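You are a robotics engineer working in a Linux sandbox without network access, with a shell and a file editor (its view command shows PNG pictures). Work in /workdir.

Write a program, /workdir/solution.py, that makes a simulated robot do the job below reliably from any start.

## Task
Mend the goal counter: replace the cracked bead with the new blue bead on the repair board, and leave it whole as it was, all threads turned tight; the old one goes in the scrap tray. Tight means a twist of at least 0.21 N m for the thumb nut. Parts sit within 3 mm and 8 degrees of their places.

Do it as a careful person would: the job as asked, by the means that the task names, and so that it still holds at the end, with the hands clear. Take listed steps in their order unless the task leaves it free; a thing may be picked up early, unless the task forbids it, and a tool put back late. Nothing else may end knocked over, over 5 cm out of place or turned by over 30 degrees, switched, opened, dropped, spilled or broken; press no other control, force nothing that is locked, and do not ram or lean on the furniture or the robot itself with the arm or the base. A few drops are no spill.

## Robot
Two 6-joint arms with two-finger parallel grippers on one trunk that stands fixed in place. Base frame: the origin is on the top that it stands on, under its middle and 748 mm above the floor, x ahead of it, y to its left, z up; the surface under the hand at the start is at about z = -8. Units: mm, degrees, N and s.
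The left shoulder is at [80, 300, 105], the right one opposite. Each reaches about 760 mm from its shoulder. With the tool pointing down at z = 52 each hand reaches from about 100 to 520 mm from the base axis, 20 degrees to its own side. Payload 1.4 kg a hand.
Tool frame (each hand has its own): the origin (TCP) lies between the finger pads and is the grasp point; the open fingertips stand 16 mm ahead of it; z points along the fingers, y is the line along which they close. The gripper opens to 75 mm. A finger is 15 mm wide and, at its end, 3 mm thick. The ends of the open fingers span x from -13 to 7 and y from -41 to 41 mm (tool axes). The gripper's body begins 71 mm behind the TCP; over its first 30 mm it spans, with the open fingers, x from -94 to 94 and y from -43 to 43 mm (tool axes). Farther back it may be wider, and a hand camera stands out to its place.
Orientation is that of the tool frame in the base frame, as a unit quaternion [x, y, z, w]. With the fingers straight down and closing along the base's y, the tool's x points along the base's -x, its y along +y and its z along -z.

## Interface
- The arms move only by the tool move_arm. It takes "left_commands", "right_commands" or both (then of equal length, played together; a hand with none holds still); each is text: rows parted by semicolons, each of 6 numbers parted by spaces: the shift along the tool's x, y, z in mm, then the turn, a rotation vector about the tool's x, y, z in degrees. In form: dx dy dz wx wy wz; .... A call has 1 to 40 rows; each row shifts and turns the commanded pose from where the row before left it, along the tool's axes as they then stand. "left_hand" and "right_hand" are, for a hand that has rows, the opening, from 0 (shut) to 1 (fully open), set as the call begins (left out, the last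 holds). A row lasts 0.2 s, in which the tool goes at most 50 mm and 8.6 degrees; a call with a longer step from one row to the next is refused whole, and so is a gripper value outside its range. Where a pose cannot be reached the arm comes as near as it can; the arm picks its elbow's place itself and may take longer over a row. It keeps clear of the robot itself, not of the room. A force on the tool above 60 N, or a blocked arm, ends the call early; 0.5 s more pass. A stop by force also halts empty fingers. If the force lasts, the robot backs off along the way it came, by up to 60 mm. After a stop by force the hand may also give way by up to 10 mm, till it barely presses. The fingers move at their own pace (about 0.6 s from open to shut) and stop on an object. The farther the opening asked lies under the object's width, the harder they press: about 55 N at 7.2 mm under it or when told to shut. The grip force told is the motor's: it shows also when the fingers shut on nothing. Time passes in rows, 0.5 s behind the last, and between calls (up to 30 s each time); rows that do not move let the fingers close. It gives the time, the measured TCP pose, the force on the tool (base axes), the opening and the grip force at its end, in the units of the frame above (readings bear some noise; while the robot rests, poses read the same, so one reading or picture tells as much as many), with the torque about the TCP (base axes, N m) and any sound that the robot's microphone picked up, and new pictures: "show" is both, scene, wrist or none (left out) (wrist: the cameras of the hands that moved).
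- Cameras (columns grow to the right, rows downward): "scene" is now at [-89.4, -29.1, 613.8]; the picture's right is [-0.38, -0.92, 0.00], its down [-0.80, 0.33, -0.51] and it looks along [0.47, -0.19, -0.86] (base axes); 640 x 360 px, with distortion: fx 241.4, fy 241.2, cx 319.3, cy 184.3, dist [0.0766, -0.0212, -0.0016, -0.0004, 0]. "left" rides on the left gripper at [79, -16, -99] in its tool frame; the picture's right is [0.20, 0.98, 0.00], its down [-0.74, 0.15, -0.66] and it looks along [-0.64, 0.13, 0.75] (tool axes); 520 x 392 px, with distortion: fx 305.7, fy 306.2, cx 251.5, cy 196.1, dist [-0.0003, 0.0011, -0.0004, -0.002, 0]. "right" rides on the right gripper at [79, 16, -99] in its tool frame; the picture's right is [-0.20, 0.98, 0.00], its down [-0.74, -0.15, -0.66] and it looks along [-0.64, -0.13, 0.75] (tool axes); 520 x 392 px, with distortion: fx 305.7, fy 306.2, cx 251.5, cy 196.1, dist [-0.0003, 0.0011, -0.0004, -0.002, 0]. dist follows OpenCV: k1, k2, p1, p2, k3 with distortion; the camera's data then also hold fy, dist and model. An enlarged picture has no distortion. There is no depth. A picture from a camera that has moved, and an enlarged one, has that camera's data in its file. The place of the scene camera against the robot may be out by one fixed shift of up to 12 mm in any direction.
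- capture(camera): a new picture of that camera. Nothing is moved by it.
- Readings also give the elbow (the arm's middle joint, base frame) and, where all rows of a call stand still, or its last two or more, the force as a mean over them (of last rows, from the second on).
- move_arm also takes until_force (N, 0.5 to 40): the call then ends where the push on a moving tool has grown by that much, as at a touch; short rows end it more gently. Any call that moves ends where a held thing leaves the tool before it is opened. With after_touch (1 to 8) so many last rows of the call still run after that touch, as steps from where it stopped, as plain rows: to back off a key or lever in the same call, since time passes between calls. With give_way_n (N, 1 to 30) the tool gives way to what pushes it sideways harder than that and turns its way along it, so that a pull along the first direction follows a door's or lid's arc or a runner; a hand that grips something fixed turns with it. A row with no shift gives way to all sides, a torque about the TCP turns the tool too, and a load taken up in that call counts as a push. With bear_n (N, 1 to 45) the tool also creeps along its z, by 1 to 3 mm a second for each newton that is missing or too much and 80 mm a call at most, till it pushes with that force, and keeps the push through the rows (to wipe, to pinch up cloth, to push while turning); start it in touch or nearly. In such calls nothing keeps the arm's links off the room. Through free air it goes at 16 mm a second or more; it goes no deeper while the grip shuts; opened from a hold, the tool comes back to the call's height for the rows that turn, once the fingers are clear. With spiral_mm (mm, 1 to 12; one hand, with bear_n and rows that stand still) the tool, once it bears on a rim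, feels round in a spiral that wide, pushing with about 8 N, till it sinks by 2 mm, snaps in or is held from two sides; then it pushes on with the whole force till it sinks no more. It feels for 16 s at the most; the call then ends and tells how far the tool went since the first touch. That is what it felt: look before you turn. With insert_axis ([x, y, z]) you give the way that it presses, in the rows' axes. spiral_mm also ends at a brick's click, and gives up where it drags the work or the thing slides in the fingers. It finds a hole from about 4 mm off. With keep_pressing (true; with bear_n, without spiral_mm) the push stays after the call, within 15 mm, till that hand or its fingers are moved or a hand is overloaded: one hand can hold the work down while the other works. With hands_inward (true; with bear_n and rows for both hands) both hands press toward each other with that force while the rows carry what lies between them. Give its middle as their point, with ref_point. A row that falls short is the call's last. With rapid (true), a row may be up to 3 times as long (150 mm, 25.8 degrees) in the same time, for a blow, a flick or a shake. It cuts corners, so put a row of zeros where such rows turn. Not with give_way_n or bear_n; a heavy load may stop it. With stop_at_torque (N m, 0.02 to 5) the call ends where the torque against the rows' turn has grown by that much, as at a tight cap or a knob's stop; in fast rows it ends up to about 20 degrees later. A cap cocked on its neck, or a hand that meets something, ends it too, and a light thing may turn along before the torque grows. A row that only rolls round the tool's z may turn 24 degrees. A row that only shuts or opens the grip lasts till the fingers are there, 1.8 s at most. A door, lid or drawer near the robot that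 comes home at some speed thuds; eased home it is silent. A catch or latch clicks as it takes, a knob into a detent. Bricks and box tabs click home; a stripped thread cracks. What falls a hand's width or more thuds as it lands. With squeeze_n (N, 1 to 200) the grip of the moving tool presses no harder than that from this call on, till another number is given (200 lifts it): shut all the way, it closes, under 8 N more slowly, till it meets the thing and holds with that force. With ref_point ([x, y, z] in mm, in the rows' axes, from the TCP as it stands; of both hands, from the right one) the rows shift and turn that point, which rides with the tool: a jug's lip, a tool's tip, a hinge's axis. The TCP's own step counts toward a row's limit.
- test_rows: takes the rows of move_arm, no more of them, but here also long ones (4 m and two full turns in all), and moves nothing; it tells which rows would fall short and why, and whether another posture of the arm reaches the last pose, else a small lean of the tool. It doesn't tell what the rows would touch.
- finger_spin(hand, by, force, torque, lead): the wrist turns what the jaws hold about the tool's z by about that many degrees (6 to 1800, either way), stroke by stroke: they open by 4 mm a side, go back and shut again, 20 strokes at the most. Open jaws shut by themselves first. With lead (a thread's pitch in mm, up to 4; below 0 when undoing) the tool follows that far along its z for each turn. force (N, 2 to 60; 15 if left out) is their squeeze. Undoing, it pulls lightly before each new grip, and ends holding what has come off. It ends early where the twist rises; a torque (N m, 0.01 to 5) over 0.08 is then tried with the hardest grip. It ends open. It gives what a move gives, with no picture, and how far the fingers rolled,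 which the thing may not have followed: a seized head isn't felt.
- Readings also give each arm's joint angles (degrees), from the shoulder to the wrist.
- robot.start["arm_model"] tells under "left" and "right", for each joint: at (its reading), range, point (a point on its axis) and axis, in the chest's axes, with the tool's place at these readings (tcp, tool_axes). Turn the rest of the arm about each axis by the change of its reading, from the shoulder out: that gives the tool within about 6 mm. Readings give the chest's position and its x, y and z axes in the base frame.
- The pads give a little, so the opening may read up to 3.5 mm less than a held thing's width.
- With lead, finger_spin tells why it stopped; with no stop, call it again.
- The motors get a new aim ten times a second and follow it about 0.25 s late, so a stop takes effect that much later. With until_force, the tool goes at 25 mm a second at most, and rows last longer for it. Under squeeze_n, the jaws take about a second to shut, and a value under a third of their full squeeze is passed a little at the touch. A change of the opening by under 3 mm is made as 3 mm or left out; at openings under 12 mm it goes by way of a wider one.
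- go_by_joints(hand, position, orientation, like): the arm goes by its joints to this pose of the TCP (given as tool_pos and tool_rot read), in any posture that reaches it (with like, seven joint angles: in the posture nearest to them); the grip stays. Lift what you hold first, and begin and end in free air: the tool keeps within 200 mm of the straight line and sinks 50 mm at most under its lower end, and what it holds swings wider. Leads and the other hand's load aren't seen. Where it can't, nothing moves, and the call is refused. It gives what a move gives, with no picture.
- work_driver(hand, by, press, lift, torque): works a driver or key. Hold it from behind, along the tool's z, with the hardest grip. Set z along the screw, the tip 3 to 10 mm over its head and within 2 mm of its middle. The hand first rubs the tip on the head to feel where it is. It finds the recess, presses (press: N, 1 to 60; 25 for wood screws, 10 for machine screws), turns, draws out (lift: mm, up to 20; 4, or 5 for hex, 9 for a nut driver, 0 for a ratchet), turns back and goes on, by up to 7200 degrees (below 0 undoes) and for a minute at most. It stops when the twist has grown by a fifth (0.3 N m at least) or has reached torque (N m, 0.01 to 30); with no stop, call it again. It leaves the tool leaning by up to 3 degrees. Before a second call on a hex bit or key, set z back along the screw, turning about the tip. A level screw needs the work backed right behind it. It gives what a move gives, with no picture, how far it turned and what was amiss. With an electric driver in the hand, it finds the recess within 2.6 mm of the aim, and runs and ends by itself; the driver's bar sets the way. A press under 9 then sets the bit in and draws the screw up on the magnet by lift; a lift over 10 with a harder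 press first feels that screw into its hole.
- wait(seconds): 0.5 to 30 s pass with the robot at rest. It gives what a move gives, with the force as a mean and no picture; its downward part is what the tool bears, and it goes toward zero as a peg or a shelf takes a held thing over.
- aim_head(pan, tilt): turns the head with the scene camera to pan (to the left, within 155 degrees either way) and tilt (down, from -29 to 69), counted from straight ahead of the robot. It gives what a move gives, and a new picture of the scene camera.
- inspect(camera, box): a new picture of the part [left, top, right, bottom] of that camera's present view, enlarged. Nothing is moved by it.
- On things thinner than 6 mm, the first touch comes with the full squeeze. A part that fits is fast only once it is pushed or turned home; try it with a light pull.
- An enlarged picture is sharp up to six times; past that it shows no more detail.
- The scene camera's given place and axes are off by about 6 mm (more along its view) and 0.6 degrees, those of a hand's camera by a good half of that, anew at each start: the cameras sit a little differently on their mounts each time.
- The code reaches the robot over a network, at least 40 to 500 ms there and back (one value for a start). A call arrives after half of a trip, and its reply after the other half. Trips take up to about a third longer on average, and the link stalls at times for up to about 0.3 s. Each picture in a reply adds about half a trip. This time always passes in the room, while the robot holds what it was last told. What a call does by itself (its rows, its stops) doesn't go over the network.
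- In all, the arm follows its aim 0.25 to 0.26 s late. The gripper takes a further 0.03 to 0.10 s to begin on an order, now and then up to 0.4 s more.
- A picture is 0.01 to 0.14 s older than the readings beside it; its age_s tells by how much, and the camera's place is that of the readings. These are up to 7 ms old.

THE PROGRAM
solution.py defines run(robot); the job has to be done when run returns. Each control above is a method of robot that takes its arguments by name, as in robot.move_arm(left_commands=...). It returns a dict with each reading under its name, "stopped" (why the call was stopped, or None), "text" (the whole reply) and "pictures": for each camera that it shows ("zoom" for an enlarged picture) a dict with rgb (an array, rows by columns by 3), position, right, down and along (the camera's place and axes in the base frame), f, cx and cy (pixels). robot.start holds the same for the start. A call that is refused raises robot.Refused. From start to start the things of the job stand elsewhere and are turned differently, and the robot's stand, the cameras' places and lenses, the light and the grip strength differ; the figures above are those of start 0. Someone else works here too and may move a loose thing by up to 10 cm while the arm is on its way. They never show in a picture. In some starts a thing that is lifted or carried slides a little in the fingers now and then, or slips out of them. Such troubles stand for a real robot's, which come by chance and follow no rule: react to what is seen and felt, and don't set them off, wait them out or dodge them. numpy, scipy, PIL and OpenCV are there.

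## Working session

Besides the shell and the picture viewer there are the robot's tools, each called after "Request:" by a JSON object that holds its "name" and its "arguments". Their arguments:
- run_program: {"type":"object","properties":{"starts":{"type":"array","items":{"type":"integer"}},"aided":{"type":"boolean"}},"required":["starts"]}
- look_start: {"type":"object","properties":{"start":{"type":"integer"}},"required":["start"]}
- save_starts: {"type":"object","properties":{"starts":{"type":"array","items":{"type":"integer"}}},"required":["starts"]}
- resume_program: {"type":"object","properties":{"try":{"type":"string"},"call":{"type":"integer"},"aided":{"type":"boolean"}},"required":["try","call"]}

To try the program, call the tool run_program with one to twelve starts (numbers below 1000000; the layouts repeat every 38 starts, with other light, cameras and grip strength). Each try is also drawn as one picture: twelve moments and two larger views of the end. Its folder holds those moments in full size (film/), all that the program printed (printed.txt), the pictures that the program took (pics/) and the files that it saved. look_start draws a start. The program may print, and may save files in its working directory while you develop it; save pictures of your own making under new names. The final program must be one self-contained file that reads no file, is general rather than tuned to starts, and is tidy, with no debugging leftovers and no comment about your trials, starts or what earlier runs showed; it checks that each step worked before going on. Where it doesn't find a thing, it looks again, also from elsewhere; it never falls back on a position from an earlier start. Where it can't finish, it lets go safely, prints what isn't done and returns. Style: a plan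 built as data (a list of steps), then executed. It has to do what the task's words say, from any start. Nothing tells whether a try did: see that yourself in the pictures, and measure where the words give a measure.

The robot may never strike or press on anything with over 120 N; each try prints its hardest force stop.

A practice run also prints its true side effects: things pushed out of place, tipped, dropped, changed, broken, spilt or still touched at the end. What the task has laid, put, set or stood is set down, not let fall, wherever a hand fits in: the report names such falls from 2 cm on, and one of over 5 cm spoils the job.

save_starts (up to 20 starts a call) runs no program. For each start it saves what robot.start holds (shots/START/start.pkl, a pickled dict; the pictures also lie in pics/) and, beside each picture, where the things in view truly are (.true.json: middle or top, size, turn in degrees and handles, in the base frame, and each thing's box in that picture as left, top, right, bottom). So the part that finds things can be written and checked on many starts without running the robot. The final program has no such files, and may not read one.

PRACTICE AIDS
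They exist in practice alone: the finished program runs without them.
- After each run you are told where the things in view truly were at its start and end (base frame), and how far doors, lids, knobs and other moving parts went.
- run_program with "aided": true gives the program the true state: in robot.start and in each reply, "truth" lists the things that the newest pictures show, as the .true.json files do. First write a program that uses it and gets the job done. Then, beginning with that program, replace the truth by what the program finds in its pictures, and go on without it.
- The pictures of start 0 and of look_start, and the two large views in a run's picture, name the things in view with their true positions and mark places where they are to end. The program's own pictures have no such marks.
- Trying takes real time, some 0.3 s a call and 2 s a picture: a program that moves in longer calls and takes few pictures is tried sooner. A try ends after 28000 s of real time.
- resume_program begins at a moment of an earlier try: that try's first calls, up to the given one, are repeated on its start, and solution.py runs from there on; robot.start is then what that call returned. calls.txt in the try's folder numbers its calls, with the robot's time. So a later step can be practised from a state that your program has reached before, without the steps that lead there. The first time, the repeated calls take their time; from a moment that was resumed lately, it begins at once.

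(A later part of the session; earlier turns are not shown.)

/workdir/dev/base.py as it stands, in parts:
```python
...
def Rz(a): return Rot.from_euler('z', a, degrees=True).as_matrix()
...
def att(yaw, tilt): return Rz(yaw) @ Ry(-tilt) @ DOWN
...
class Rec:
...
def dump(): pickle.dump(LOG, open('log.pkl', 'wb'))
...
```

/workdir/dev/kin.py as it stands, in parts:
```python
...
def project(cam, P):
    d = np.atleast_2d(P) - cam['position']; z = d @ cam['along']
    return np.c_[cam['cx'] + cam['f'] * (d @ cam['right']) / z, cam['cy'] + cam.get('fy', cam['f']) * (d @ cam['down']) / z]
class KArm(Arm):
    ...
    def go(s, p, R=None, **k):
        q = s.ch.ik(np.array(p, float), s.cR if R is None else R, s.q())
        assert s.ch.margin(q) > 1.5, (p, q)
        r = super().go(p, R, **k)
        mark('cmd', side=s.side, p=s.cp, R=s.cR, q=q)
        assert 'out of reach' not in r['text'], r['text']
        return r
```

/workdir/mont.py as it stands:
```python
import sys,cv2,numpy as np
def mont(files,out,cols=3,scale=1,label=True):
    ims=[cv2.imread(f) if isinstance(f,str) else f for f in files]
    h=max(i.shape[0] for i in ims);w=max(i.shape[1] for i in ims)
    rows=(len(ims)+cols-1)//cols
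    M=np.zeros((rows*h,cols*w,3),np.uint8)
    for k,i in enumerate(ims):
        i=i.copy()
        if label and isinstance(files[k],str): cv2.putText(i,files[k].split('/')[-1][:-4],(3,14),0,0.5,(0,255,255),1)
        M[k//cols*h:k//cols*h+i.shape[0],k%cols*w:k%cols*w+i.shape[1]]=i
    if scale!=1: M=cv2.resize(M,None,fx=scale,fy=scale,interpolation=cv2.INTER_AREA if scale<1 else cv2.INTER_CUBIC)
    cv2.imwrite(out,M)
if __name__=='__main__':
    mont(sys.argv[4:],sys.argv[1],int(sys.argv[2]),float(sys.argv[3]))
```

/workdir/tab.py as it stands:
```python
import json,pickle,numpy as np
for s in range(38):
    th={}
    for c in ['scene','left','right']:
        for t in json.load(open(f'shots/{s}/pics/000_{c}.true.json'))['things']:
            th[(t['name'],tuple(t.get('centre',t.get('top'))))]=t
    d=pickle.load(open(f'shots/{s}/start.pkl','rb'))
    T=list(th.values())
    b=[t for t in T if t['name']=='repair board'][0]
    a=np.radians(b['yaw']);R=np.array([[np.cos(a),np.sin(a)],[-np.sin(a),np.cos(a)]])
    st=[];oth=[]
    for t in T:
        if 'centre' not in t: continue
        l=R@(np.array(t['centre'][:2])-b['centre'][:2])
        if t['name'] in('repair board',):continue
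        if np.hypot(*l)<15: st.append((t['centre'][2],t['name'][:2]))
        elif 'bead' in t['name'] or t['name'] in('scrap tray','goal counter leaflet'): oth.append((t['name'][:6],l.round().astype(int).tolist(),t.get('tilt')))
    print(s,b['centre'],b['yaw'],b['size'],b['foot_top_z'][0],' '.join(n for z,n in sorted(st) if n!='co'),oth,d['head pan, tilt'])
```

View /workdir/pics/m.png

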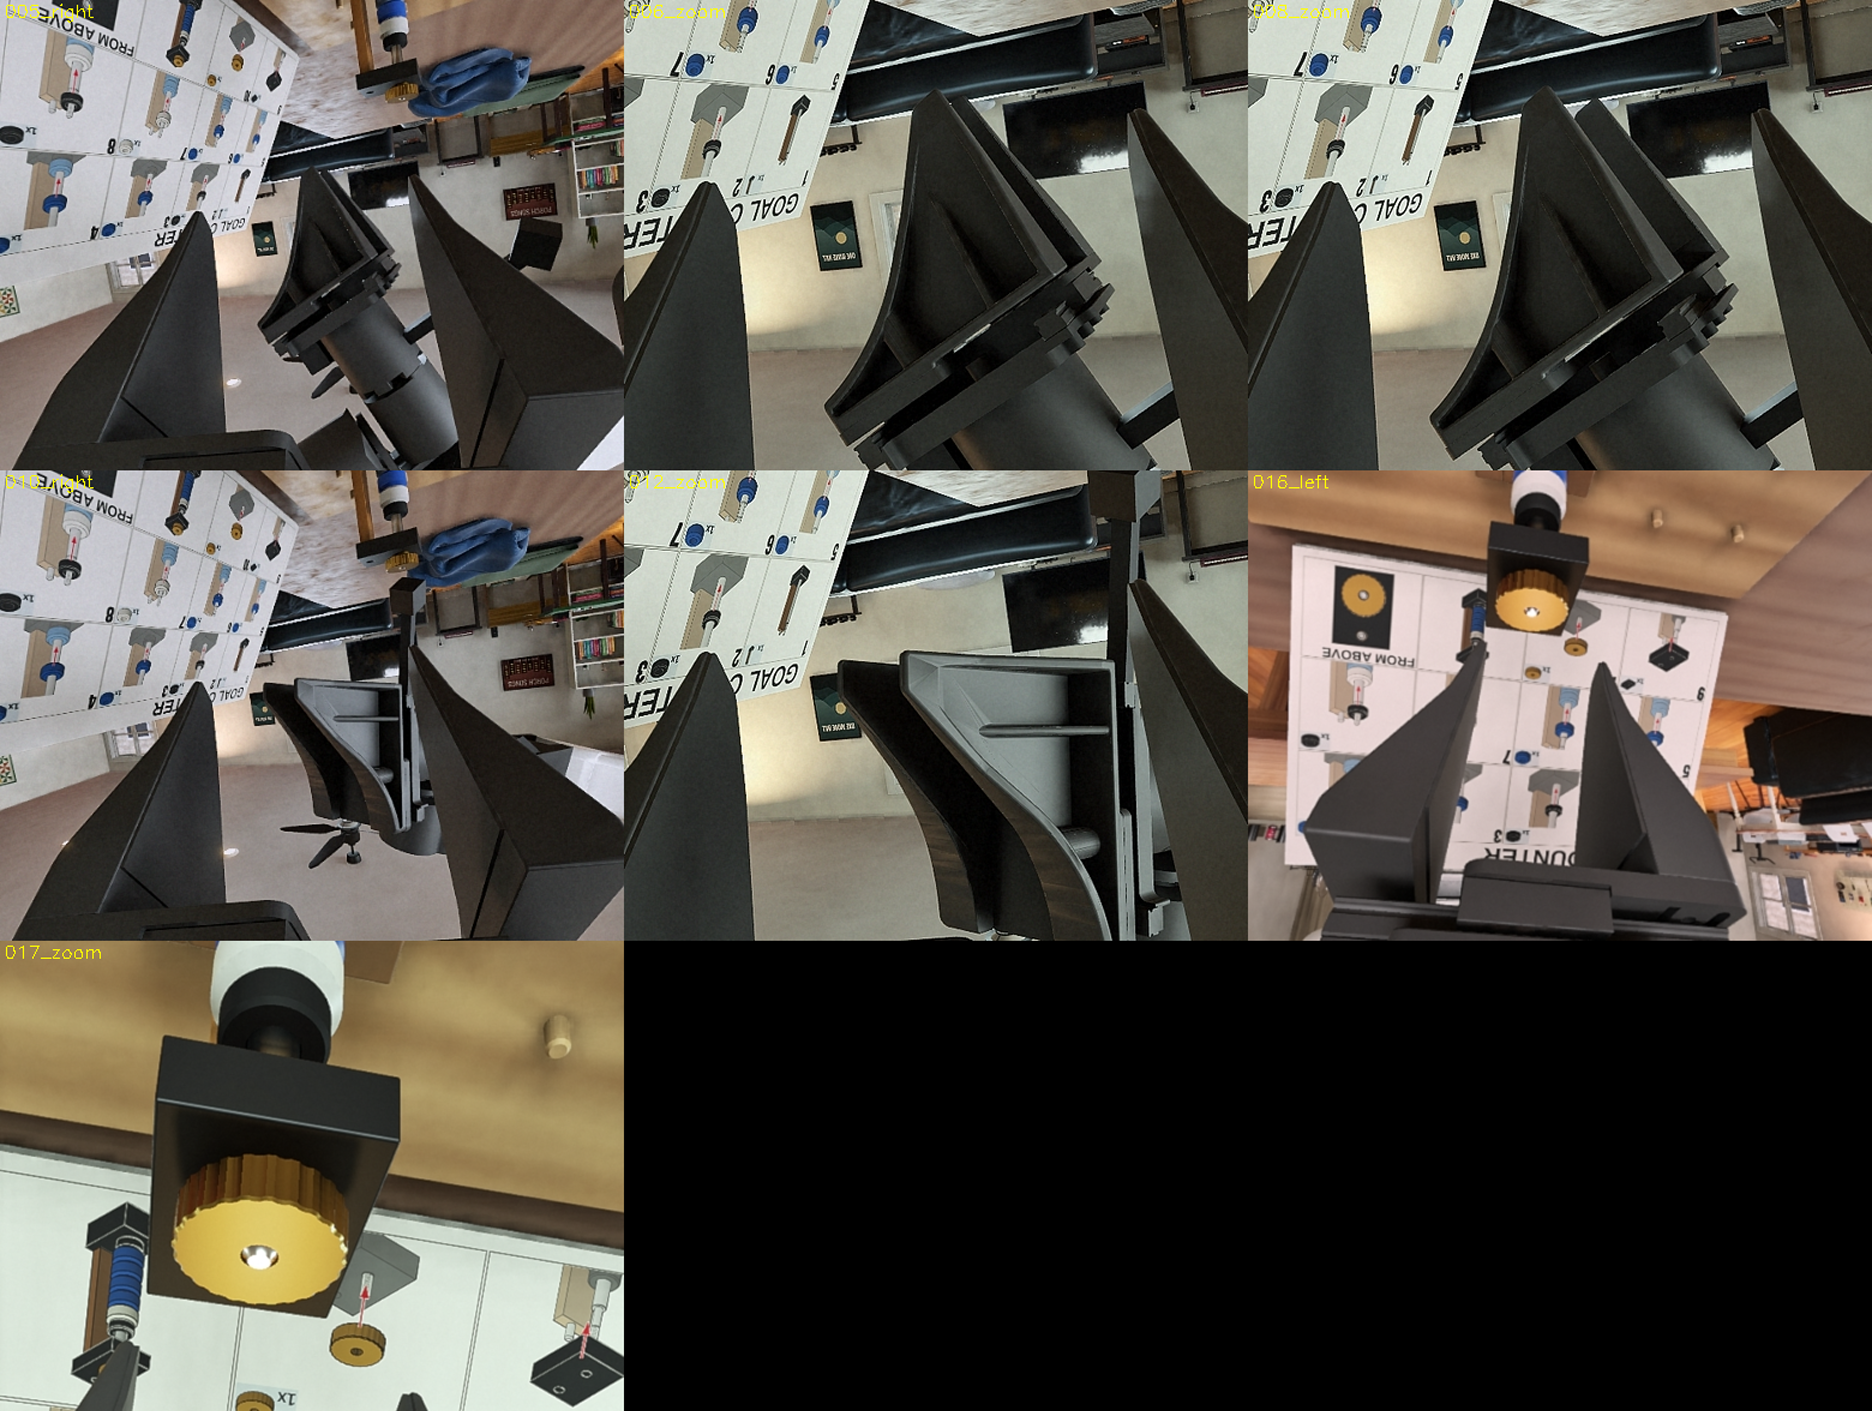

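Request:
{"name": "save_starts", "arguments": {"starts": [38,39,41,42,45,53,56,60,65,66,380,381,383,384,387,395,398,402,407,408]}}

```text
shots/38: start.pkl, pics/000_scene.true.json, pics/000_right.true.json, pics/000_left.true.json
shots/39: start.pkl, pics/000_scene.true.json, pics/000_right.true.json, pics/000_left.true.json
shots/41: start.pkl, pics/000_scene.true.json, pics/000_right.true.json, pics/000_left.true.json
shots/42: start.pkl, pics/000_scene.true.json, pics/000_right.true.json, pics/000_left.true.json
shots/45: start.pkl, pics/000_scene.true.json, pics/000_right.true.json, pics/000_left.true.json
shots/53: start.pkl, pics/000_scene.true.json, pics/000_right.true.json, pics/000_left.true.json
shots/56: start.pkl, pics/000_scene.true.json, pics/000_right.true.json, pics/000_left.true.json
shots/60: start.pkl, pics/000_scene.true.json, pics/000_right.true.json, pics/000_left.true.json
shots/65: start.pkl, pics/000_scene.true.json, pics/000_right.true.json, pics/000_left.true.json
shots/66: start.pkl, pics/000_scene.true.json, pics/000_right.true.json, pics/000_left.true.json
shots/380: start.pkl, pics/000_scene.true.json, pics/000_right.true.json, pics/000_left.true.json
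shots/381: start.pkl, pics/000_scene.true.json, pics/000_right.true.json, pics/000_left.true.json
shots/383: start.pkl, pics/000_scene.true.json, pics/000_right.true.json, pics/000_left.true.json
shots/384: start.pkl, pics/000_scene.true.json, pics/000_right.true.json, pics/000_left.true.json
shots/387: start.pkl, pics/000_scene.true.json, pics/000_right.true.json, pics/000_left.true.json
shots/395: start.pkl, pics/000_scene.true.json, pics/000_right.true.json, pics/000_left.true.json
shots/398: start.pkl, pics/000_scene.true.json, pics/000_right.true.json, pics/000_left.true.json
shots/402: start.pkl, pics/000_scene.true.json, pics/000_right.true.json, pics/000_left.true.json
shots/407: start.pkl, pics/000_scene.true.json, pics/000_right.true.json, pics/000_left.true.json
shots/408: start.pkl, pics/000_scene.true.json, pics/000_right.true.json, pics/000_left.true.json
```

```bash
cd /workdir && sed -i 's/for s in range(38):/import sys\nfor s in map(int,sys.argv[1:]):/' tab.py && python3 tab.py 0 38 380 1 39 381 3 41 383 4 42 384 7 45 387 18 56 398 22 60 402 27 65 407 | cut -c1-200; python3 -c "
import pickle,os,numpy as np
seen=set()
for s in sorted(map(int,os.listdir('shots'))):
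    d=pickle.load(open(f'shots/{s}/start.pkl','rb'))
    key=tuple(np.round(np.r_[d['left_tool_pos'],d['right_tool_pos']]/40))
    if key in seen: continue
    seen.add(key)
    print(s,d['left_tool_pos'],d['left_joint angles'],d['right_tool_pos'],[(p['f'],p['rgb'].shape[:2]) for p in d['pictures'].values()],d['pictures']['left']['dist'][:4])
"
```

```text
0 [323.0, -203.0, 6.0] -43.0 [439.0, 286.0, 28.0] -8.0 bl bl cr bl wh ru en th [('blue b', [-136, -98], 0), ('scrap ', [143, -28], 0), ('goal c', [-1, 261], 0)] [-22.4, 59.5]
38 [323.0, -203.0, 6.0] -43.0 [439.0, 286.0, 28.0] -8.0 bl bl cr bl wh ru en th [('blue b', [-136, -98], 0), ('scrap ', [143, -28], 0), ('goal c', [-1, 261], 0)] [-31.3, 52.0]
380 [323.0, -203.0, 6.0] -43.0 [439.0, 286.0, 28.0] -8.0 bl bl cr bl wh ru en th [('blue b', [-136, -98], 0), ('scrap ', [143, -28], 0), ('goal c', [-1, 261], 0)] [-45.7, 48.5]
1 [335.0, 343.0, 13.0] -94.0 [435.0, 284.0, 27.0] -1.0 ru bl bl cr bl wh ru en th [('scrap ', [141, -28], 0), ('goal c', [-11, 264], 0)] [36.1, 48.3]
39 [335.0, 343.0, 13.0] -94.0 [435.0, 284.0, 27.0] -1.0 ru bl bl cr bl wh ru en th [('scrap ', [141, -28], 0), ('goal c', [-11, 264], 0)] [14.6, 55.6]
381 [335.0, 343.0, 13.0] -94.0 [435.0, 284.0, 27.0] -1.0 ru bl bl cr bl wh ru en th [('scrap ', [141, -28], 0), ('goal c', [-11, 264], 0)] [35.0, 51.0]
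3 [312.0, 108.0, 11.0] -89.0 [455.0, 297.0, 29.0] -4.0 bl bl cr bl wh ru en th [('blue b', [-88, -40], 0), ('goal c', [-15, 273], 0), ('scrap ', [1, -123], 0)] [-11.6, 56.1]
41 [312.0, 108.0, 11.0] -89.0 [455.0, 297.0, 29.0] -4.0 bl bl cr bl wh ru en th [('blue b', [-88, -40], 0), ('goal c', [-15, 273], 0), ('scrap ', [1, -123], 0)] [23.9, 53.2]
383 [312.0, 108.0, 11.0] -89.0 [455.0, 297.0, 29.0] -4.0 bl bl cr bl wh ru en th [('blue b', [-88, -40], 0), ('goal c', [-15, 273], 0), ('scrap ', [1, -123], 0)] [27.5, 62.0]
4 [344.0, 190.0, 8.0] -91.0 [431.0, 281.0, 27.0] -5.0 bl bl cr bl wh ru en th [('blue b', [-102, -45], 0), ('goal c', [-14, 263], 0), ('scrap ', [142, -28], 0)] [24.7, 58.0]
42 [344.0, 190.0, 8.0] -91.0 [431.0, 281.0, 27.0] -5.0 bl bl cr bl wh ru en th [('blue b', [-102, -45], 0), ('goal c', [-14, 263], 0), ('scrap ', [142, -28], 0)] [30.4, 59.8]
384 [344.0, 190.0, 8.0] -91.0 [431.0, 281.0, 27.0] -5.0 bl bl cr bl wh ru en th [('blue b', [-102, -45], 0), ('goal c', [-14, 263], 0), ('scrap ', [142, -28], 0)] [20.1, 47.6]
7 [323.0, 118.0, 11.0] -87.0 [497.0, 324.0, 31.0] -4.0 bl bl cr bl wh ru en th [('blue b', [-191, -97], 0), ('goal c', [-1, 269], 0), ('scrap ', [23, -105], 0)] [24.2, 54.8]
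45 [323.0, 118.0, 11.0] -87.0 [497.0, 324.0, 31.0] -4.0 bl bl cr bl wh ru en th [('blue b', [-191, -97], 0), ('goal c', [-1, 269], 0), ('scrap ', [23, -105], 0)] [24.1, 60.6]
387 [323.0, 118.0, 11.0] -87.0 [497.0, 324.0, 31.0] -4.0 bl bl cr bl wh ru en th [('blue b', [-191, -97], 0), ('goal c', [-1, 269], 0), ('scrap ', [23, -105], 0)] [15.1, 48.6]
18 [273.0, 3.0, 6.0] -97.0 [453.0, 296.0, 29.0] -9.0 bl bl cr bl wh ru en th [('blue b', [-84, 24], 0), ('goal c', [-18, 275], 0)] [0.6, 58.6]
56 [273.0, 3.0, 6.0] -97.0 [453.0, 296.0, 29.0] -9.0 bl bl cr bl wh ru en th [('blue b', [-84, 24], 0), ('goal c', [-18, 275], 0)] [24.6, 68.8]
398 [273.0, 3.0, 6.0] -97.0 [453.0, 296.0, 29.0] -9.0 bl bl cr bl wh ru en th [('blue b', [-84, 24], 0), ('goal c', [-18, 275], 0)] [25.4, 63.2]
22 [328.0, 346.0, 6.0] -92.0 [481.0, 314.0, 30.0] -9.0 bl bl cr bl wh ru en th [('blue b', [62, 14], 0), ('goal c', [-2, 269], 0), ('scrap ', [2, -94], 0)] [44.4, 51.8]
60 [328.0, 346.0, 6.0] -92.0 [481.0, 314.0, 30.0] -9.0 ru bl bl cr bl wh ru en th [('blue b', [62, 14], 0), ('goal c', [-2, 269], 0)] [52.6, 54.0]
402 [328.0, 346.0, 6.0] -92.0 [481.0, 314.0, 30.0] -9.0 ru bl bl cr bl wh ru en th [('blue b', [62, 14], 0), ('goal c', [-2, 269], 0)] [45.5, 54.4]
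27 [279.0, 413.0, 5.0] -90.0 [429.0, 279.0, 27.0] -8.0 bl bl cr bl wh ru en th [('blue b', [-133, -18], 0), ('scrap ', [-26, -103], 0), ('goal c', [-69, 271], 0)] [58.1, 43.6]
65 [279.0, 413.0, 5.0] -90.0 [429.0, 279.0, 27.0] -8.0 bl bl bl wh ru en th [('blue b', [-133, -18], 0), ('scrap ', [-26, -103], 0), ('goal c', [-69, 271], 0)] [38.7, 56.8]
407 [279.0, 413.0, 5.0] -90.0 [429.0, 279.0, 27.0] -8.0 bl cr bl wh ru en th [('blue b', [-133, -18], 0), ('scrap ', [-26, -103], 0), ('goal c', [-69, 271], 0)] [37.3, 47.2]
0 [305.7, 294.4, 140.3] [0.7, 4.6, 0.0, 96.5, 79.6, 89.4, 0.9] [399.7, -294.5, 126.6] [(241.4, (360, 640)), (305.7, (392, 520)), (305.7, (392, 520))] [-0.0003  0.0011 -0.0004 -0.002 ]
1 [397.5, 297.5, 118.3] [0.2, 25.3, 0.0, 75.2, 80.2, 89.6, 0.8] [397.3, -293.2, 124.8] [(271.9, (360, 640)), (305.7, (392, 520)), (305.7, (392, 520))] [-0.0003  0.0011 -0.0004 -0.002 ]
2 [305.0, 294.5, 119.5] [0.7, 4.4, 0.0, 101.5, 74.9, 89.3, 0.9] [397.4, -293.7, 121.5] [(237.3, (360, 640)), (305.7, (392, 520)), (305.7, (392, 520))] [-0.0003  0.0011 -0.0004 -0.002 ]
5 [183.4, 623.8, 115.3] [-62.5, 20.2, 0.0, 82.9, 76.4, 90.6, -61.6] [397.5, -294.6, 121.2] [(270.2, (360, 640)), (305.7, (392, 520)), (305.7, (392, 520))] [-0.0003  0.0011 -0.0004 -0.002 ]
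8 [292.2, 374.6, 126.2] [-15.5, 3.5, 0.0, 100.8, 76.3, 89.5, -14.8] [399.0, -293.9, 121.5] [(232.5, (360, 640)), (305.7, (392, 520)), (305.7, (392, 520))] [-0.0003  0.0011 -0.0004 -0.002 ]
11 [159.3, 541.0, 150.4] [-59.2, 2.1, 0.0, 96.7, 81.2, 90.2, -58.3] [398.0, -294.3, 121.8] [(209.8, (360, 640)), (305.7, (392, 520)), (305.7, (392, 520))] [-0.0003  0.0011 -0.0004 -0.002 ]
15 [396.8, 301.7, 116.0] [0.1, 25.1, 0.0, 76.1, 79.6, 90.7, -0.5] [397.5, -294.0, 122.6] [(267.2, (360, 640)), (305.7, (392, 520)), (305.7, (392, 520))] [-0.0003  0.0011 -0.0004 -0.002 ]
32 [159.3, 543.5, 127.2] [-59.2, 2.0, 0.0, 102.1, 75.5, 90.5, -58.4] [397.3, -294.6, 122.0] [(226.2, (360, 640)), (305.7, (392, 520)), (305.7, (392, 520))] [-0.0003  0.0011 -0.0004 -0.002 ]
```

```bash
cd /workdir && cat >> dev/kin.py <<'E'
def truth(r, name):
    t = r['truth']; t = t['things'] if isinstance(t, dict) else t
    return [x for x in t if x['name'] == name]
def zoom_on(robot, cname, cam, P, pad=10):
    uv = project(cam, P); h, w = cam['rgb'].shape[:2]
    lo = np.maximum(uv.min(0) - pad, 0); hi = np.minimum(uv.max(0) + pad, [w, h])
    return robot.inspect(camera=cname, box=[int(lo[0]), int(lo[1]), int(hi[0]), int(hi[1])])['pictures']['zoom']
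E
cat > dev/e3.py <<'E'
def run(robot):
    robot = Rec(robot)
    try:
        b = truth(robot.start, 'repair board')[0]
        s = b['size'][0] / 460; c = np.array(b['centre'][:2] + [b['foot_top_z'][0] + 9.5 * s]); B = Rz(b['yaw'])
        side = 'left' if c[1] > -30 else 'right'; sg = 1 if side == 'left' else -1
        A = KArm(robot, side)
        az = lambda p: np.degrees(np.arctan2(p[1] - 300 * sg, p[0] - 60))
        p = A.cp.copy()
        A.go([p[0], p[1], 165], att(0, 8)); A.go([p[0], p[1], 235], att(az(p), 30), hand=1)
        r = robot.aim_head(pan=np.degrees(np.arctan2(c[1], c[0] + 100)), tilt=50)
        cam = r['pictures']['scene']
        zoom_on(robot, 'scene', cam, [c + B @ [x, y, z] for x in (-240, 240) for y in (-160, 160) for z in (0, 20)])
        zoom_on(robot, 'scene', cam, [c + B @ [x, y, z] for x in (-40, 40) for y in (-40, 60) for z in (0, 170)], 2)
        cube = [c + B @ [x, y, z] for x in (-40, 40) for y in (-40, 50) for z in (0, 160 * s)]
        for dy, back, z, tilt in [(0, 70, 215, 20), (45, 70, 205, 22), (-45, 70, 205, 22), (-55, 0, 195, 30), (0, 0, 195, 30), (55, 0, 195, 30), (0, 0, 195, 18), (0, 0, 195, 40), (0, 70, 195, 30), (0, 70, 120, 30), (0, 70, 70, 35), (0, 70, 120, 10), (0, 70, 215, 20)]:
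            y = az(c) + dy
            try:
                r = A.go(c + Rz(y) @ [-back, 0, z + 158 * (s - 1)], att(y, tilt), show='wrist')
            except AssertionError as e:
                print('skip', e); continue
        for x, y, z in [(-130, 0, 215), (-130, 0, 100), (-130, -60, 60), (-130, -60, 215)]:
            p = c + B @ [x, y, z]
            A.go(p, att(az(p), 28), show='wrist')
    finally:
        dump()
E
cat dev/base.py dev/kin.py dev/e3.py > solution.py
```

```text
(no output)
```

Request:
{"name": "run_program", "arguments": {"starts": [4,0,9], "aided": true}}

```text
start 4: the program ran to its end; ended at 36 s after 22 calls; force stops 0; side effects: none; picture: runs/008_start4/film.png
truly, at the start (base frame, mm): blue bead middle [344.0, 190.0, 39.0], turned -91.0 degrees; blue bead middle [344.0, 190.0, 52.0], turned -91.0 degrees; blue bead middle [301.0, 293.0, 10.0], turned -57.0 degrees; blue bead middle [344.0, 190.0, 78.0], turned -91.0 degrees; white bead middle [344.0, 190.0, 91.0], turned -91.0 degrees; rubber bumper middle [344.0, 190.0, 102.0], turned -91.0 degrees; end bracket middle [353.0, 190.0, 132.0], turned -91.0 degrees; thumb nut middle [344.0, 190.0, 144.0], turned -91.0 degrees; cracked bead middle [344.0, 190.0, 65.0], turned -91.0 degrees; scrap top [314.0, 49.0, 7.0], turned -91.0 degrees; linen napkin middle [357.0, -332.0, 11.0], its own corners [[379.0, -318.0, -5.0], [394.0, -416.0, -2.0], [415.0, -410.0, 16.0], [372.0, -199.0, -5.0]], 28% lying open; counter frame middle [352.0, 190.0, 77.0], turned -91.0 degrees; repair board middle [344.0, 190.0, 8.0], turned -91.0 degrees; guest tray leaflet middle [605.0, -364.0, 127.0], turned -91.0 degrees; goal counter leaflet middle [607.0, 199.0,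 127.0], turned -92.0 degrees; scrap tray middle [314.0, 49.0, 13.0], turned -91.0 degrees
truly, at the end (base frame, mm): rubber bumper middle [344.0, 190.0, 28.0], turned -91.0 degrees; blue bead middle [344.0, 190.0, 39.0], turned -91.0 degrees; blue bead middle [344.0, 190.0, 52.0], turned -91.0 degrees; blue bead middle [301.0, 293.0, 10.0], turned -57.0 degrees; blue bead middle [344.0, 190.0, 78.0], turned -91.0 degrees; white bead middle [344.0, 190.0, 91.0], turned -91.0 degrees; rubber bumper middle [344.0, 190.0, 102.0], turned -91.0 degrees; end bracket middle [353.0, 190.0, 132.0], turned -91.0 degrees; thumb nut middle [344.0, 190.0, 144.0], turned -91.0 degrees; cracked bead middle [344.0, 190.0, 65.0], turned -91.0 degrees; scrap top [314.0, 49.0, 7.0], turned -91.0 degrees; linen napkin middle [357.0, -332.0, 11.0], its own corners [[379.0, -318.0, -5.0], [394.0, -416.0, -2.0], [415.0, -410.0, 16.0], [372.0, -199.0, -5.0]], 28% lying open; guest tray leaflet middle [605.0, -364.0, 127.0], turned -91.0 degrees; counter frame middle [352.0, 190.0, 77.0], turned -91.0 degrees; repair board middle [344.0, 190.0, 8.0], turned -91.0 degrees; scrap tray middle [314.0, 49.0, 13.0], turned -91.0 degrees

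start 0: the program crashed; ended at 35 s after 21 calls; force stops 0; side effects: none; picture: runs/008_start0/film.png
truly, at the start (base frame, mm): blue bead middle [323.0, -203.0, 37.0], turned -43.0 degrees; blue bead middle [323.0, -203.0, 50.0], turned -43.0 degrees; blue bead middle [157.0, -182.0, 7.0], turned 107.0 degrees; blue bead middle [323.0, -203.0, 77.0], turned -43.0 degrees; white bead middle [323.0, -203.0, 90.0], turned -43.0 degrees; rubber bumper middle [323.0, -203.0, 101.0], turned -43.0 degrees; end bracket middle [329.0, -196.0, 131.0], turned -43.0 degrees; thumb nut middle [323.0, -203.0, 144.0], turned -43.0 degrees; cracked bead middle [323.0, -203.0, 63.0], turned -43.0 degrees; scrap top [409.0, -321.0, 5.0], turned -43.0 degrees; scrap tray middle [409.0, -321.0, 12.0], turned -43.0 degrees; counter frame middle [328.0, -197.0, 76.0], turned -43.0 degrees; repair board middle [323.0, -203.0, 6.0], turned -43.0 degrees; goal counter leaflet middle [500.0, -11.0, 125.0], turned -44.0 degrees; linen napkin middle [720.0, -541.0, 9.0], its own corners [[724.0, -515.0, -7.0], [807.0, -569.0, -5.0], [817.0, -550.0, 13.0], [631.0, -441.0, -7.0]], 28% lying open
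truly, at the end (base frame, mm): rubber bumper middle [323.0, -203.0, 26.0], turned -43.0 degrees; blue bead middle [323.0, -203.0, 37.0], turned -43.0 degrees; blue bead middle [323.0, -203.0, 50.0], turned -43.0 degrees; blue bead middle [157.0, -182.0, 7.0], turned 107.0 degrees; blue bead middle [323.0, -203.0, 77.0], turned -43.0 degrees; white bead middle [323.0, -203.0, 90.0], turned -43.0 degrees; rubber bumper middle [323.0, -203.0, 101.0], turned -43.0 degrees; end bracket middle [329.0, -196.0, 131.0], turned -43.0 degrees; thumb nut middle [323.0, -203.0, 144.0], turned -43.0 degrees; cracked bead middle [323.0, -203.0, 63.0], turned -43.0 degrees; scrap top [409.0, -321.0, 5.0], turned -43.0 degrees; counter frame middle [328.0, -197.0, 76.0], turned -43.0 degrees; repair board middle [323.0, -203.0, 6.0], turned -43.0 degrees; scrap tray middle [409.0, -321.0, 12.0], turned -43.0 degrees; goal counter leaflet middle [500.0, -11.0, 125.0], turned -44.0 degrees
skip time_s: 27.0
left_tool_pos: [305.7, 294.3, 140.3]
left_tool_rot: [-0.001, 1.0, -0.005, -0.007]
left_contact_force: [0.4, 0.4, -0.2]
left_moment: [-0.01, 0.01, -0.07]
left_width: 74.9
left_finger_force: 0.0
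left_joint angles: [0.7, 4.6, 0.0, 96.5, 79.6, 89.4, 0.9]
left_elbow: [100.8, 299.1, 368.0]
right_tool_pos: [255.9, -227.0, 86.0]
right_tool_rot: [-0.168, 0.946, 0.05, 0.274]
right_contact_force: [1.4, -0.8, 1.1]
right_moment: [-0.02, 0.04, -0.01]
right_width: 74.9
right_finger_force: 0.1
right_joint angles: [20.4, -35.6, 0.0, 141.0, 42.4, 90.0, 0.2]
right_elbow: [-65.9, -347.0, 319.9]
right hand out of reach, approached as far as the arm can: row 2 (row 2: the arm would meet the robot's body; short by 20.0 mm and 2.0 degrees)
right joints allow a turn about the tool's z of: [130.0, 0.0]
chest position: [-0.2, -0.1, 105.0]
chest axes: [[1.0, 0.0, 0.0], [0.0, 1.0, 0.0], [0.0, 0.0, 1.0]]
head pan, tilt: [-25.6, 49.9]
Traceback (most recent call last):
  File "solution.py", line 120, in run
    A.go(p, att(az(p), 28), show='wrist')
    ~~~~^^^^^^^^^^^^^^^^^^^^^^^^^^^^^^^^^
  File "solution.py", line 88, in go
    assert 'out of reach' not in r['text'], r['text']
           ^^^^^^^^^^^^^^^^^^^^^^^^^^^^^^^
AssertionError: time_s: 35.1
left_tool_pos: [305.7, 294.3, 140.3]
left_tool_rot: [-0.001, 1.0, -0.005, -0.007]
left_contact_force: [0.7, 0.5, -0.1]
left_moment: [0.0, 0.04, 0.03]
left_width: 74.9
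left_finger_force: 0.0
left_joint angles: [0.7, 4.6, 0.0, 96.5, 79.6, 89.4, 0.9]
left_elbow: [100.8, 299.1, 368.0]
right_tool_pos: [189.2, -155.3, 86.7]
right_tool_rot: [-0.398, 0.889, 0.101, 0.202]
right_contact_force: [0.3, 0.0, 0.7]
right_moment: [-0.02, 0.02, 0.08]
right_width: 74.9
right_finger_force: 0.1
right_joint angles: [47.1, -33.1, 0.0, 137.9, 49.2, 88.3, -0.9]
right_elbow: [-25.1, -391.1, 326.1]
right hand out of reach, approached as far as the arm can: row 3 (row 3: the arm would meet the robot's body; short by 3.0 mm and 0.0 degrees)
right joints allow a turn about the tool's z of: [130.0, 0.0]
chest position: [-0.2, -0.1, 105.0]
chest axes: [[1.0, 0.0, 0.0], [0.0, 1.0, 0.0], [0.0, 0.0, 1.0]]
head pan, tilt: [-25.6, 49.9]

start 9: the program ran to its end; ended at 29 s after 20 calls; force stops 0; side effects: none; picture: runs/008_start9/film.png
truly, at the start (base frame, mm): blue bead middle [333.0, 326.0, 42.0], turned -92.0 degrees; blue bead middle [333.0, 326.0, 57.0], turned -92.0 degrees; blue bead middle [358.0, 440.0, 10.0], turned -74.0 degrees; blue bead middle [333.0, 326.0, 86.0], turned -92.0 degrees; white bead middle [333.0, 326.0, 101.0], turned -92.0 degrees; rubber bumper middle [333.0, 326.0, 112.0], turned -92.0 degrees; end bracket middle [342.0, 326.0, 146.0], turned -92.0 degrees; thumb nut middle [333.0, 326.0, 160.0], turned -92.0 degrees; cracked bead middle [333.0, 326.0, 71.0], turned -92.0 degrees; scrap top [295.0, 171.0, 7.0], turned -92.0 degrees; counter frame middle [341.0, 326.0, 85.0], turned -92.0 degrees; repair board middle [333.0, 326.0, 9.0], turned -92.0 degrees; linen napkin middle [333.0, -196.0, 10.0], its own corners [[356.0, -182.0, -6.0], [369.0, -280.0, -4.0], [389.0, -276.0, 14.0], [351.0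, -63.0, -6.0]], 28% lying open; guest tray leaflet middle [580.0, -234.0, 126.0], turned -92.0 degrees; scrap tray middle [295.0, 171.0, 13.0], turned -92.0 degrees; goal counter leaflet middle [602.0, 315.0, 126.0], turned -92.0 degrees
truly, at the end (base frame, mm): rubber bumper middle [333.0, 326.0, 30.0], turned -92.0 degrees; blue bead middle [333.0, 326.0, 42.0], turned -92.0 degrees; blue bead middle [333.0, 326.0, 57.0], turned -92.0 degrees; blue bead middle [358.0, 440.0, 10.0], turned -74.0 degrees; blue bead middle [333.0, 326.0, 86.0], turned -92.0 degrees; white bead middle [333.0, 326.0, 101.0], turned -92.0 degrees; rubber bumper middle [333.0, 326.0, 112.0], turned -92.0 degrees; end bracket middle [342.0, 326.0, 146.0], turned -92.0 degrees; thumb nut middle [333.0, 326.0, 160.0], turned -92.0 degrees; cracked bead middle [333.0, 326.0, 71.0], turned -92.0 degrees; scrap top [295.0, 171.0, 7.0], turned -92.0 degrees; linen napkin middle [333.0, -196.0, 10.0], its own corners [[356.0, -182.0, -6.0], [369.0, -280.0, -4.0], [389.0, -276.0, 14.0], [351.0, -63.0, -6.0]], 28% lying open; guest tray leaflet middle [580.0, -234.0, 126.0], turned -92.0 degrees; counter frame middle [341.0, 326.0, 85.0], turned -92.0 degrees; repair board middle [333.0, 326.0, 9.0], turned -92.0 degrees; scrap tray middle [295.0, 171.0, 13.0], turned -92.0 degrees
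skip (array([288.41829871, 272.03267739, 215.41847826]), array([ 11.6967833 , -10.57986681,  92.36910794,  87.51851912,
       109.34540574,  60.30898643]))
skip (array([279.03267739, 370.58170129, 215.41847826]), array([-22.62568917, -10.55933717,  92.35440288,  87.53496103,
        70.65432442, -60.35943529]))
skip time_s: 20.0
left_tool_pos: [260.9, 318.6, 95.1]
left_tool_rot: [-0.046, 0.96, 0.014, 0.275]
left_contact_force: [0.8, -1.1, 1.2]
left_moment: [0.02, 0.05, 0.0]
left_width: 75.0
left_finger_force: 0.1
left_joint angles: [-5.2, -37.3, 0.0, 139.5, 45.9, 90.2, 0.3]
left_elbow: [-79.9, 287.0, 315.0]
left hand out of reach, approached as far as the arm can: row 2 (row 2: the arm would meet the robot's body; short by 14.0 mm and 1.0 degrees)
right_tool_pos: [397.5, -294.2, 113.4]
right_tool_rot: [0.003, 1.0, 0.005, -0.006]
right_contact_force: [-0.6, 0.1, 0.0]
right_moment: [0.0, -0.02, -0.03]
right_width: 75.0
right_finger_force: 0.0
right_joint angles: [0.6, 25.1, 0.0, 76.6, 79.0, 89.4, 0.9]
right_elbow: [191.9, -299.1, 344.0]
left joints allow a turn about the tool's z of: [0.0, -130.0]
chest position: [0.1, -0.1, 104.9]
chest axes: [[1.0, 0.0, 0.0], [0.0, 1.0, 0.0], [0.0, 0.0, 1.0]]
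head pan, tilt: [36.9, 50.1]
```

```bash
cd /workdir; ls runs; python3 mont.py pics/m.png 4 0.9 $(ls runs/007_start4/pics/*left.png | grep -v -e 000 | head -16)
```

```text
003_start1
004_start11
005_start4
006_start4
008_start0
008_start4
008_start9ls: cannot access 'runs/007_start4/pics/*left.png': No such file or directory
Traceback (most recent call last):
  File "/workdir/mont.py", line 14, in <module>
    mont(sys.argv[4:],sys.argv[1],int(sys.argv[2]),float(sys.argv[3]))
    ~~~~^^^^^^^^^^^^^^^^^^^^^^^^^^^^^^^^^^^^^^^^^^^^^^^^^^^^^^^^^^^^^^
  File "/workdir/mont.py", line 4, in mont
    h=max(i.shape[0] for i in ims);w=max(i.shape[1] for i in ims)
ValueError: max() iterable argument is empty
```

View /workdir/pics/m.png

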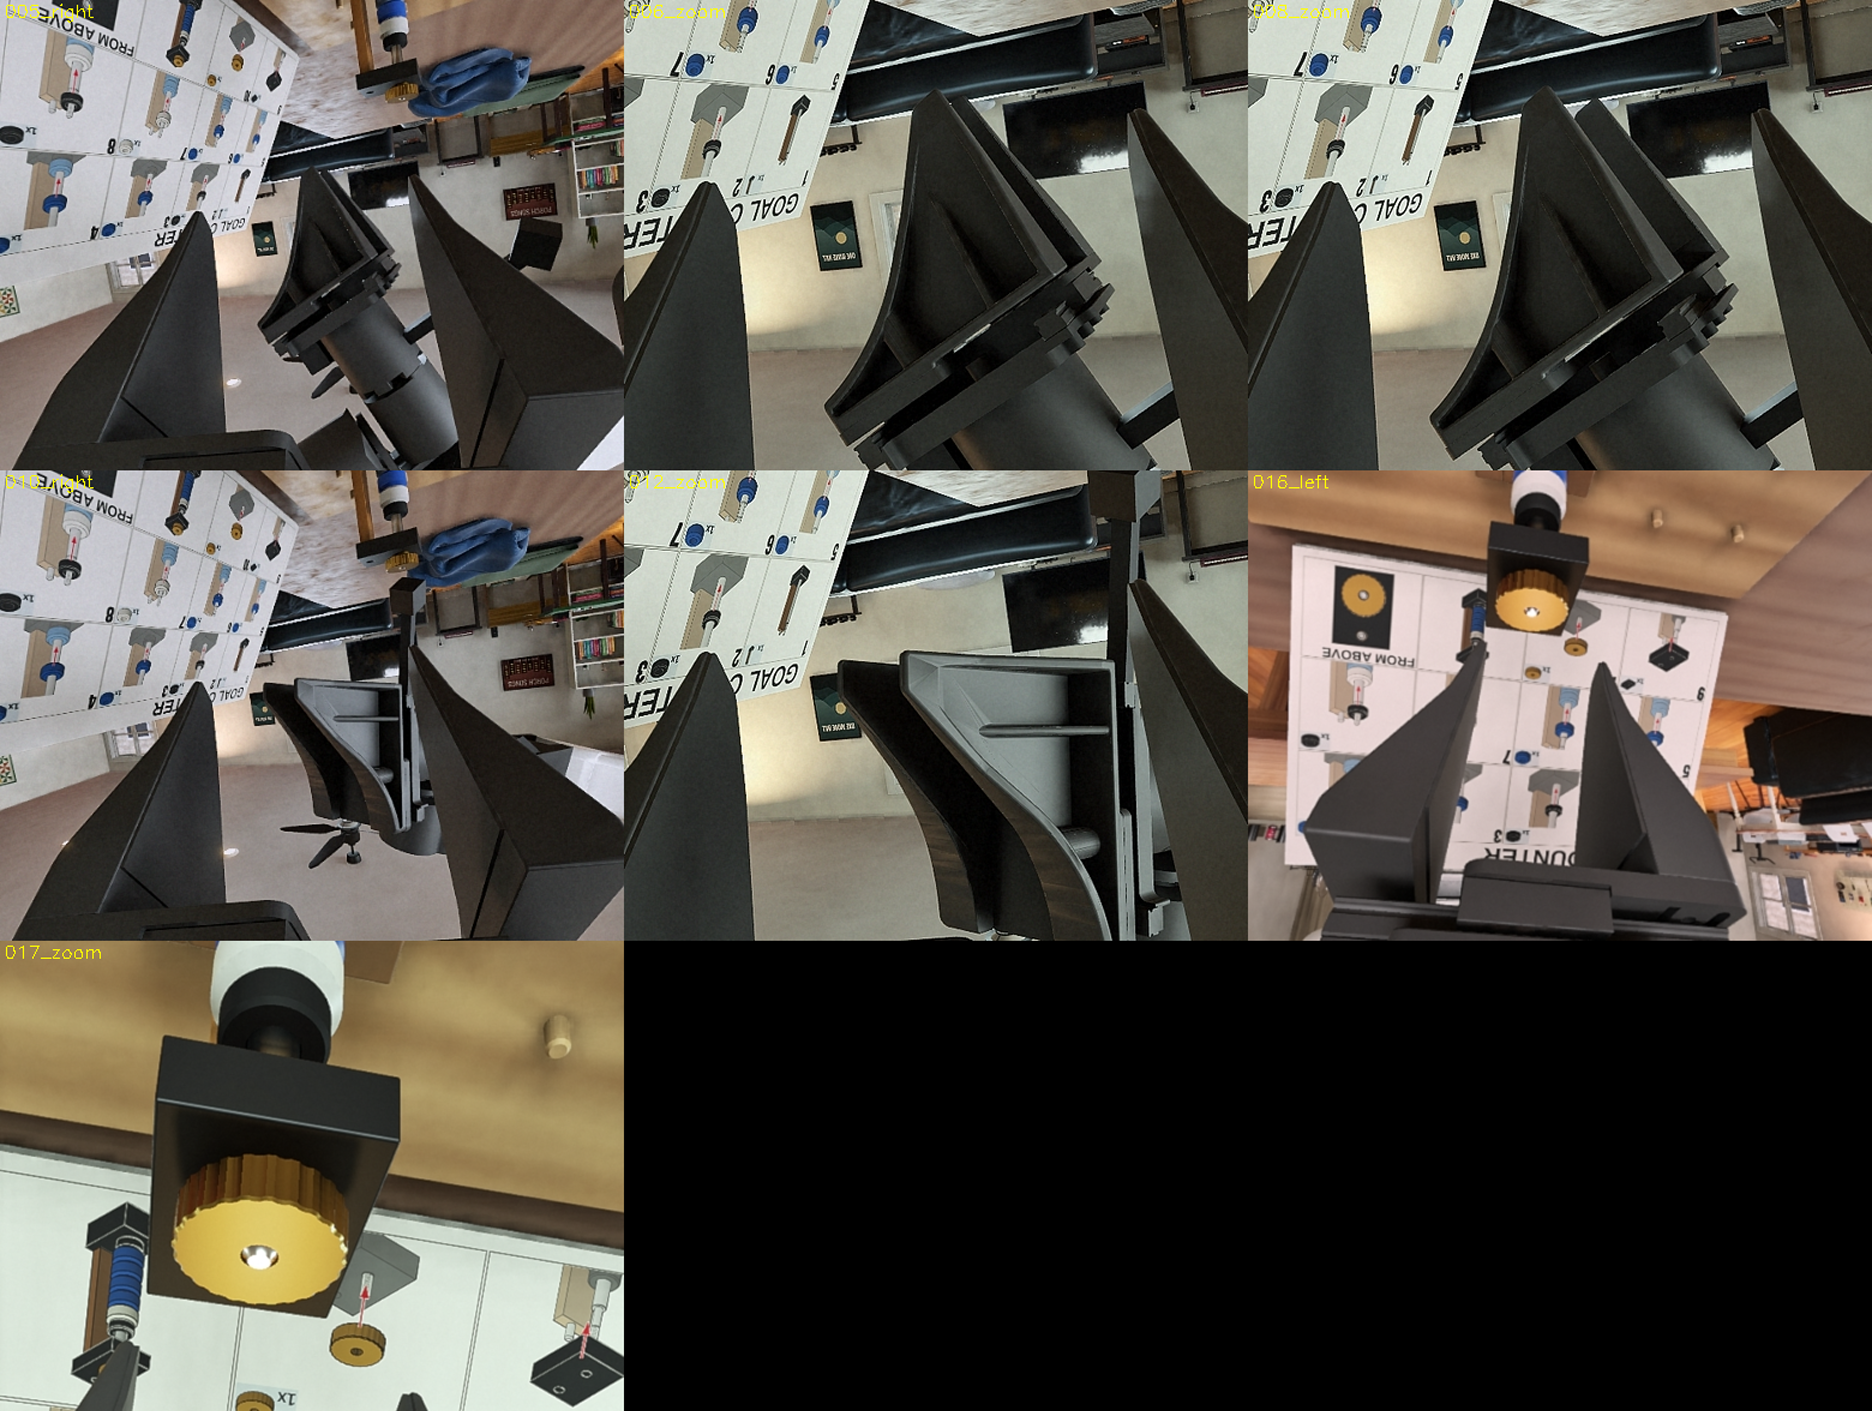

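```bash
cd /workdir && python3 mont.py pics/m.png 4 0.8 $(ls runs/008_start4/pics/*left.png | grep -v -e 000 | head -16)
```

```text
(no output)
```

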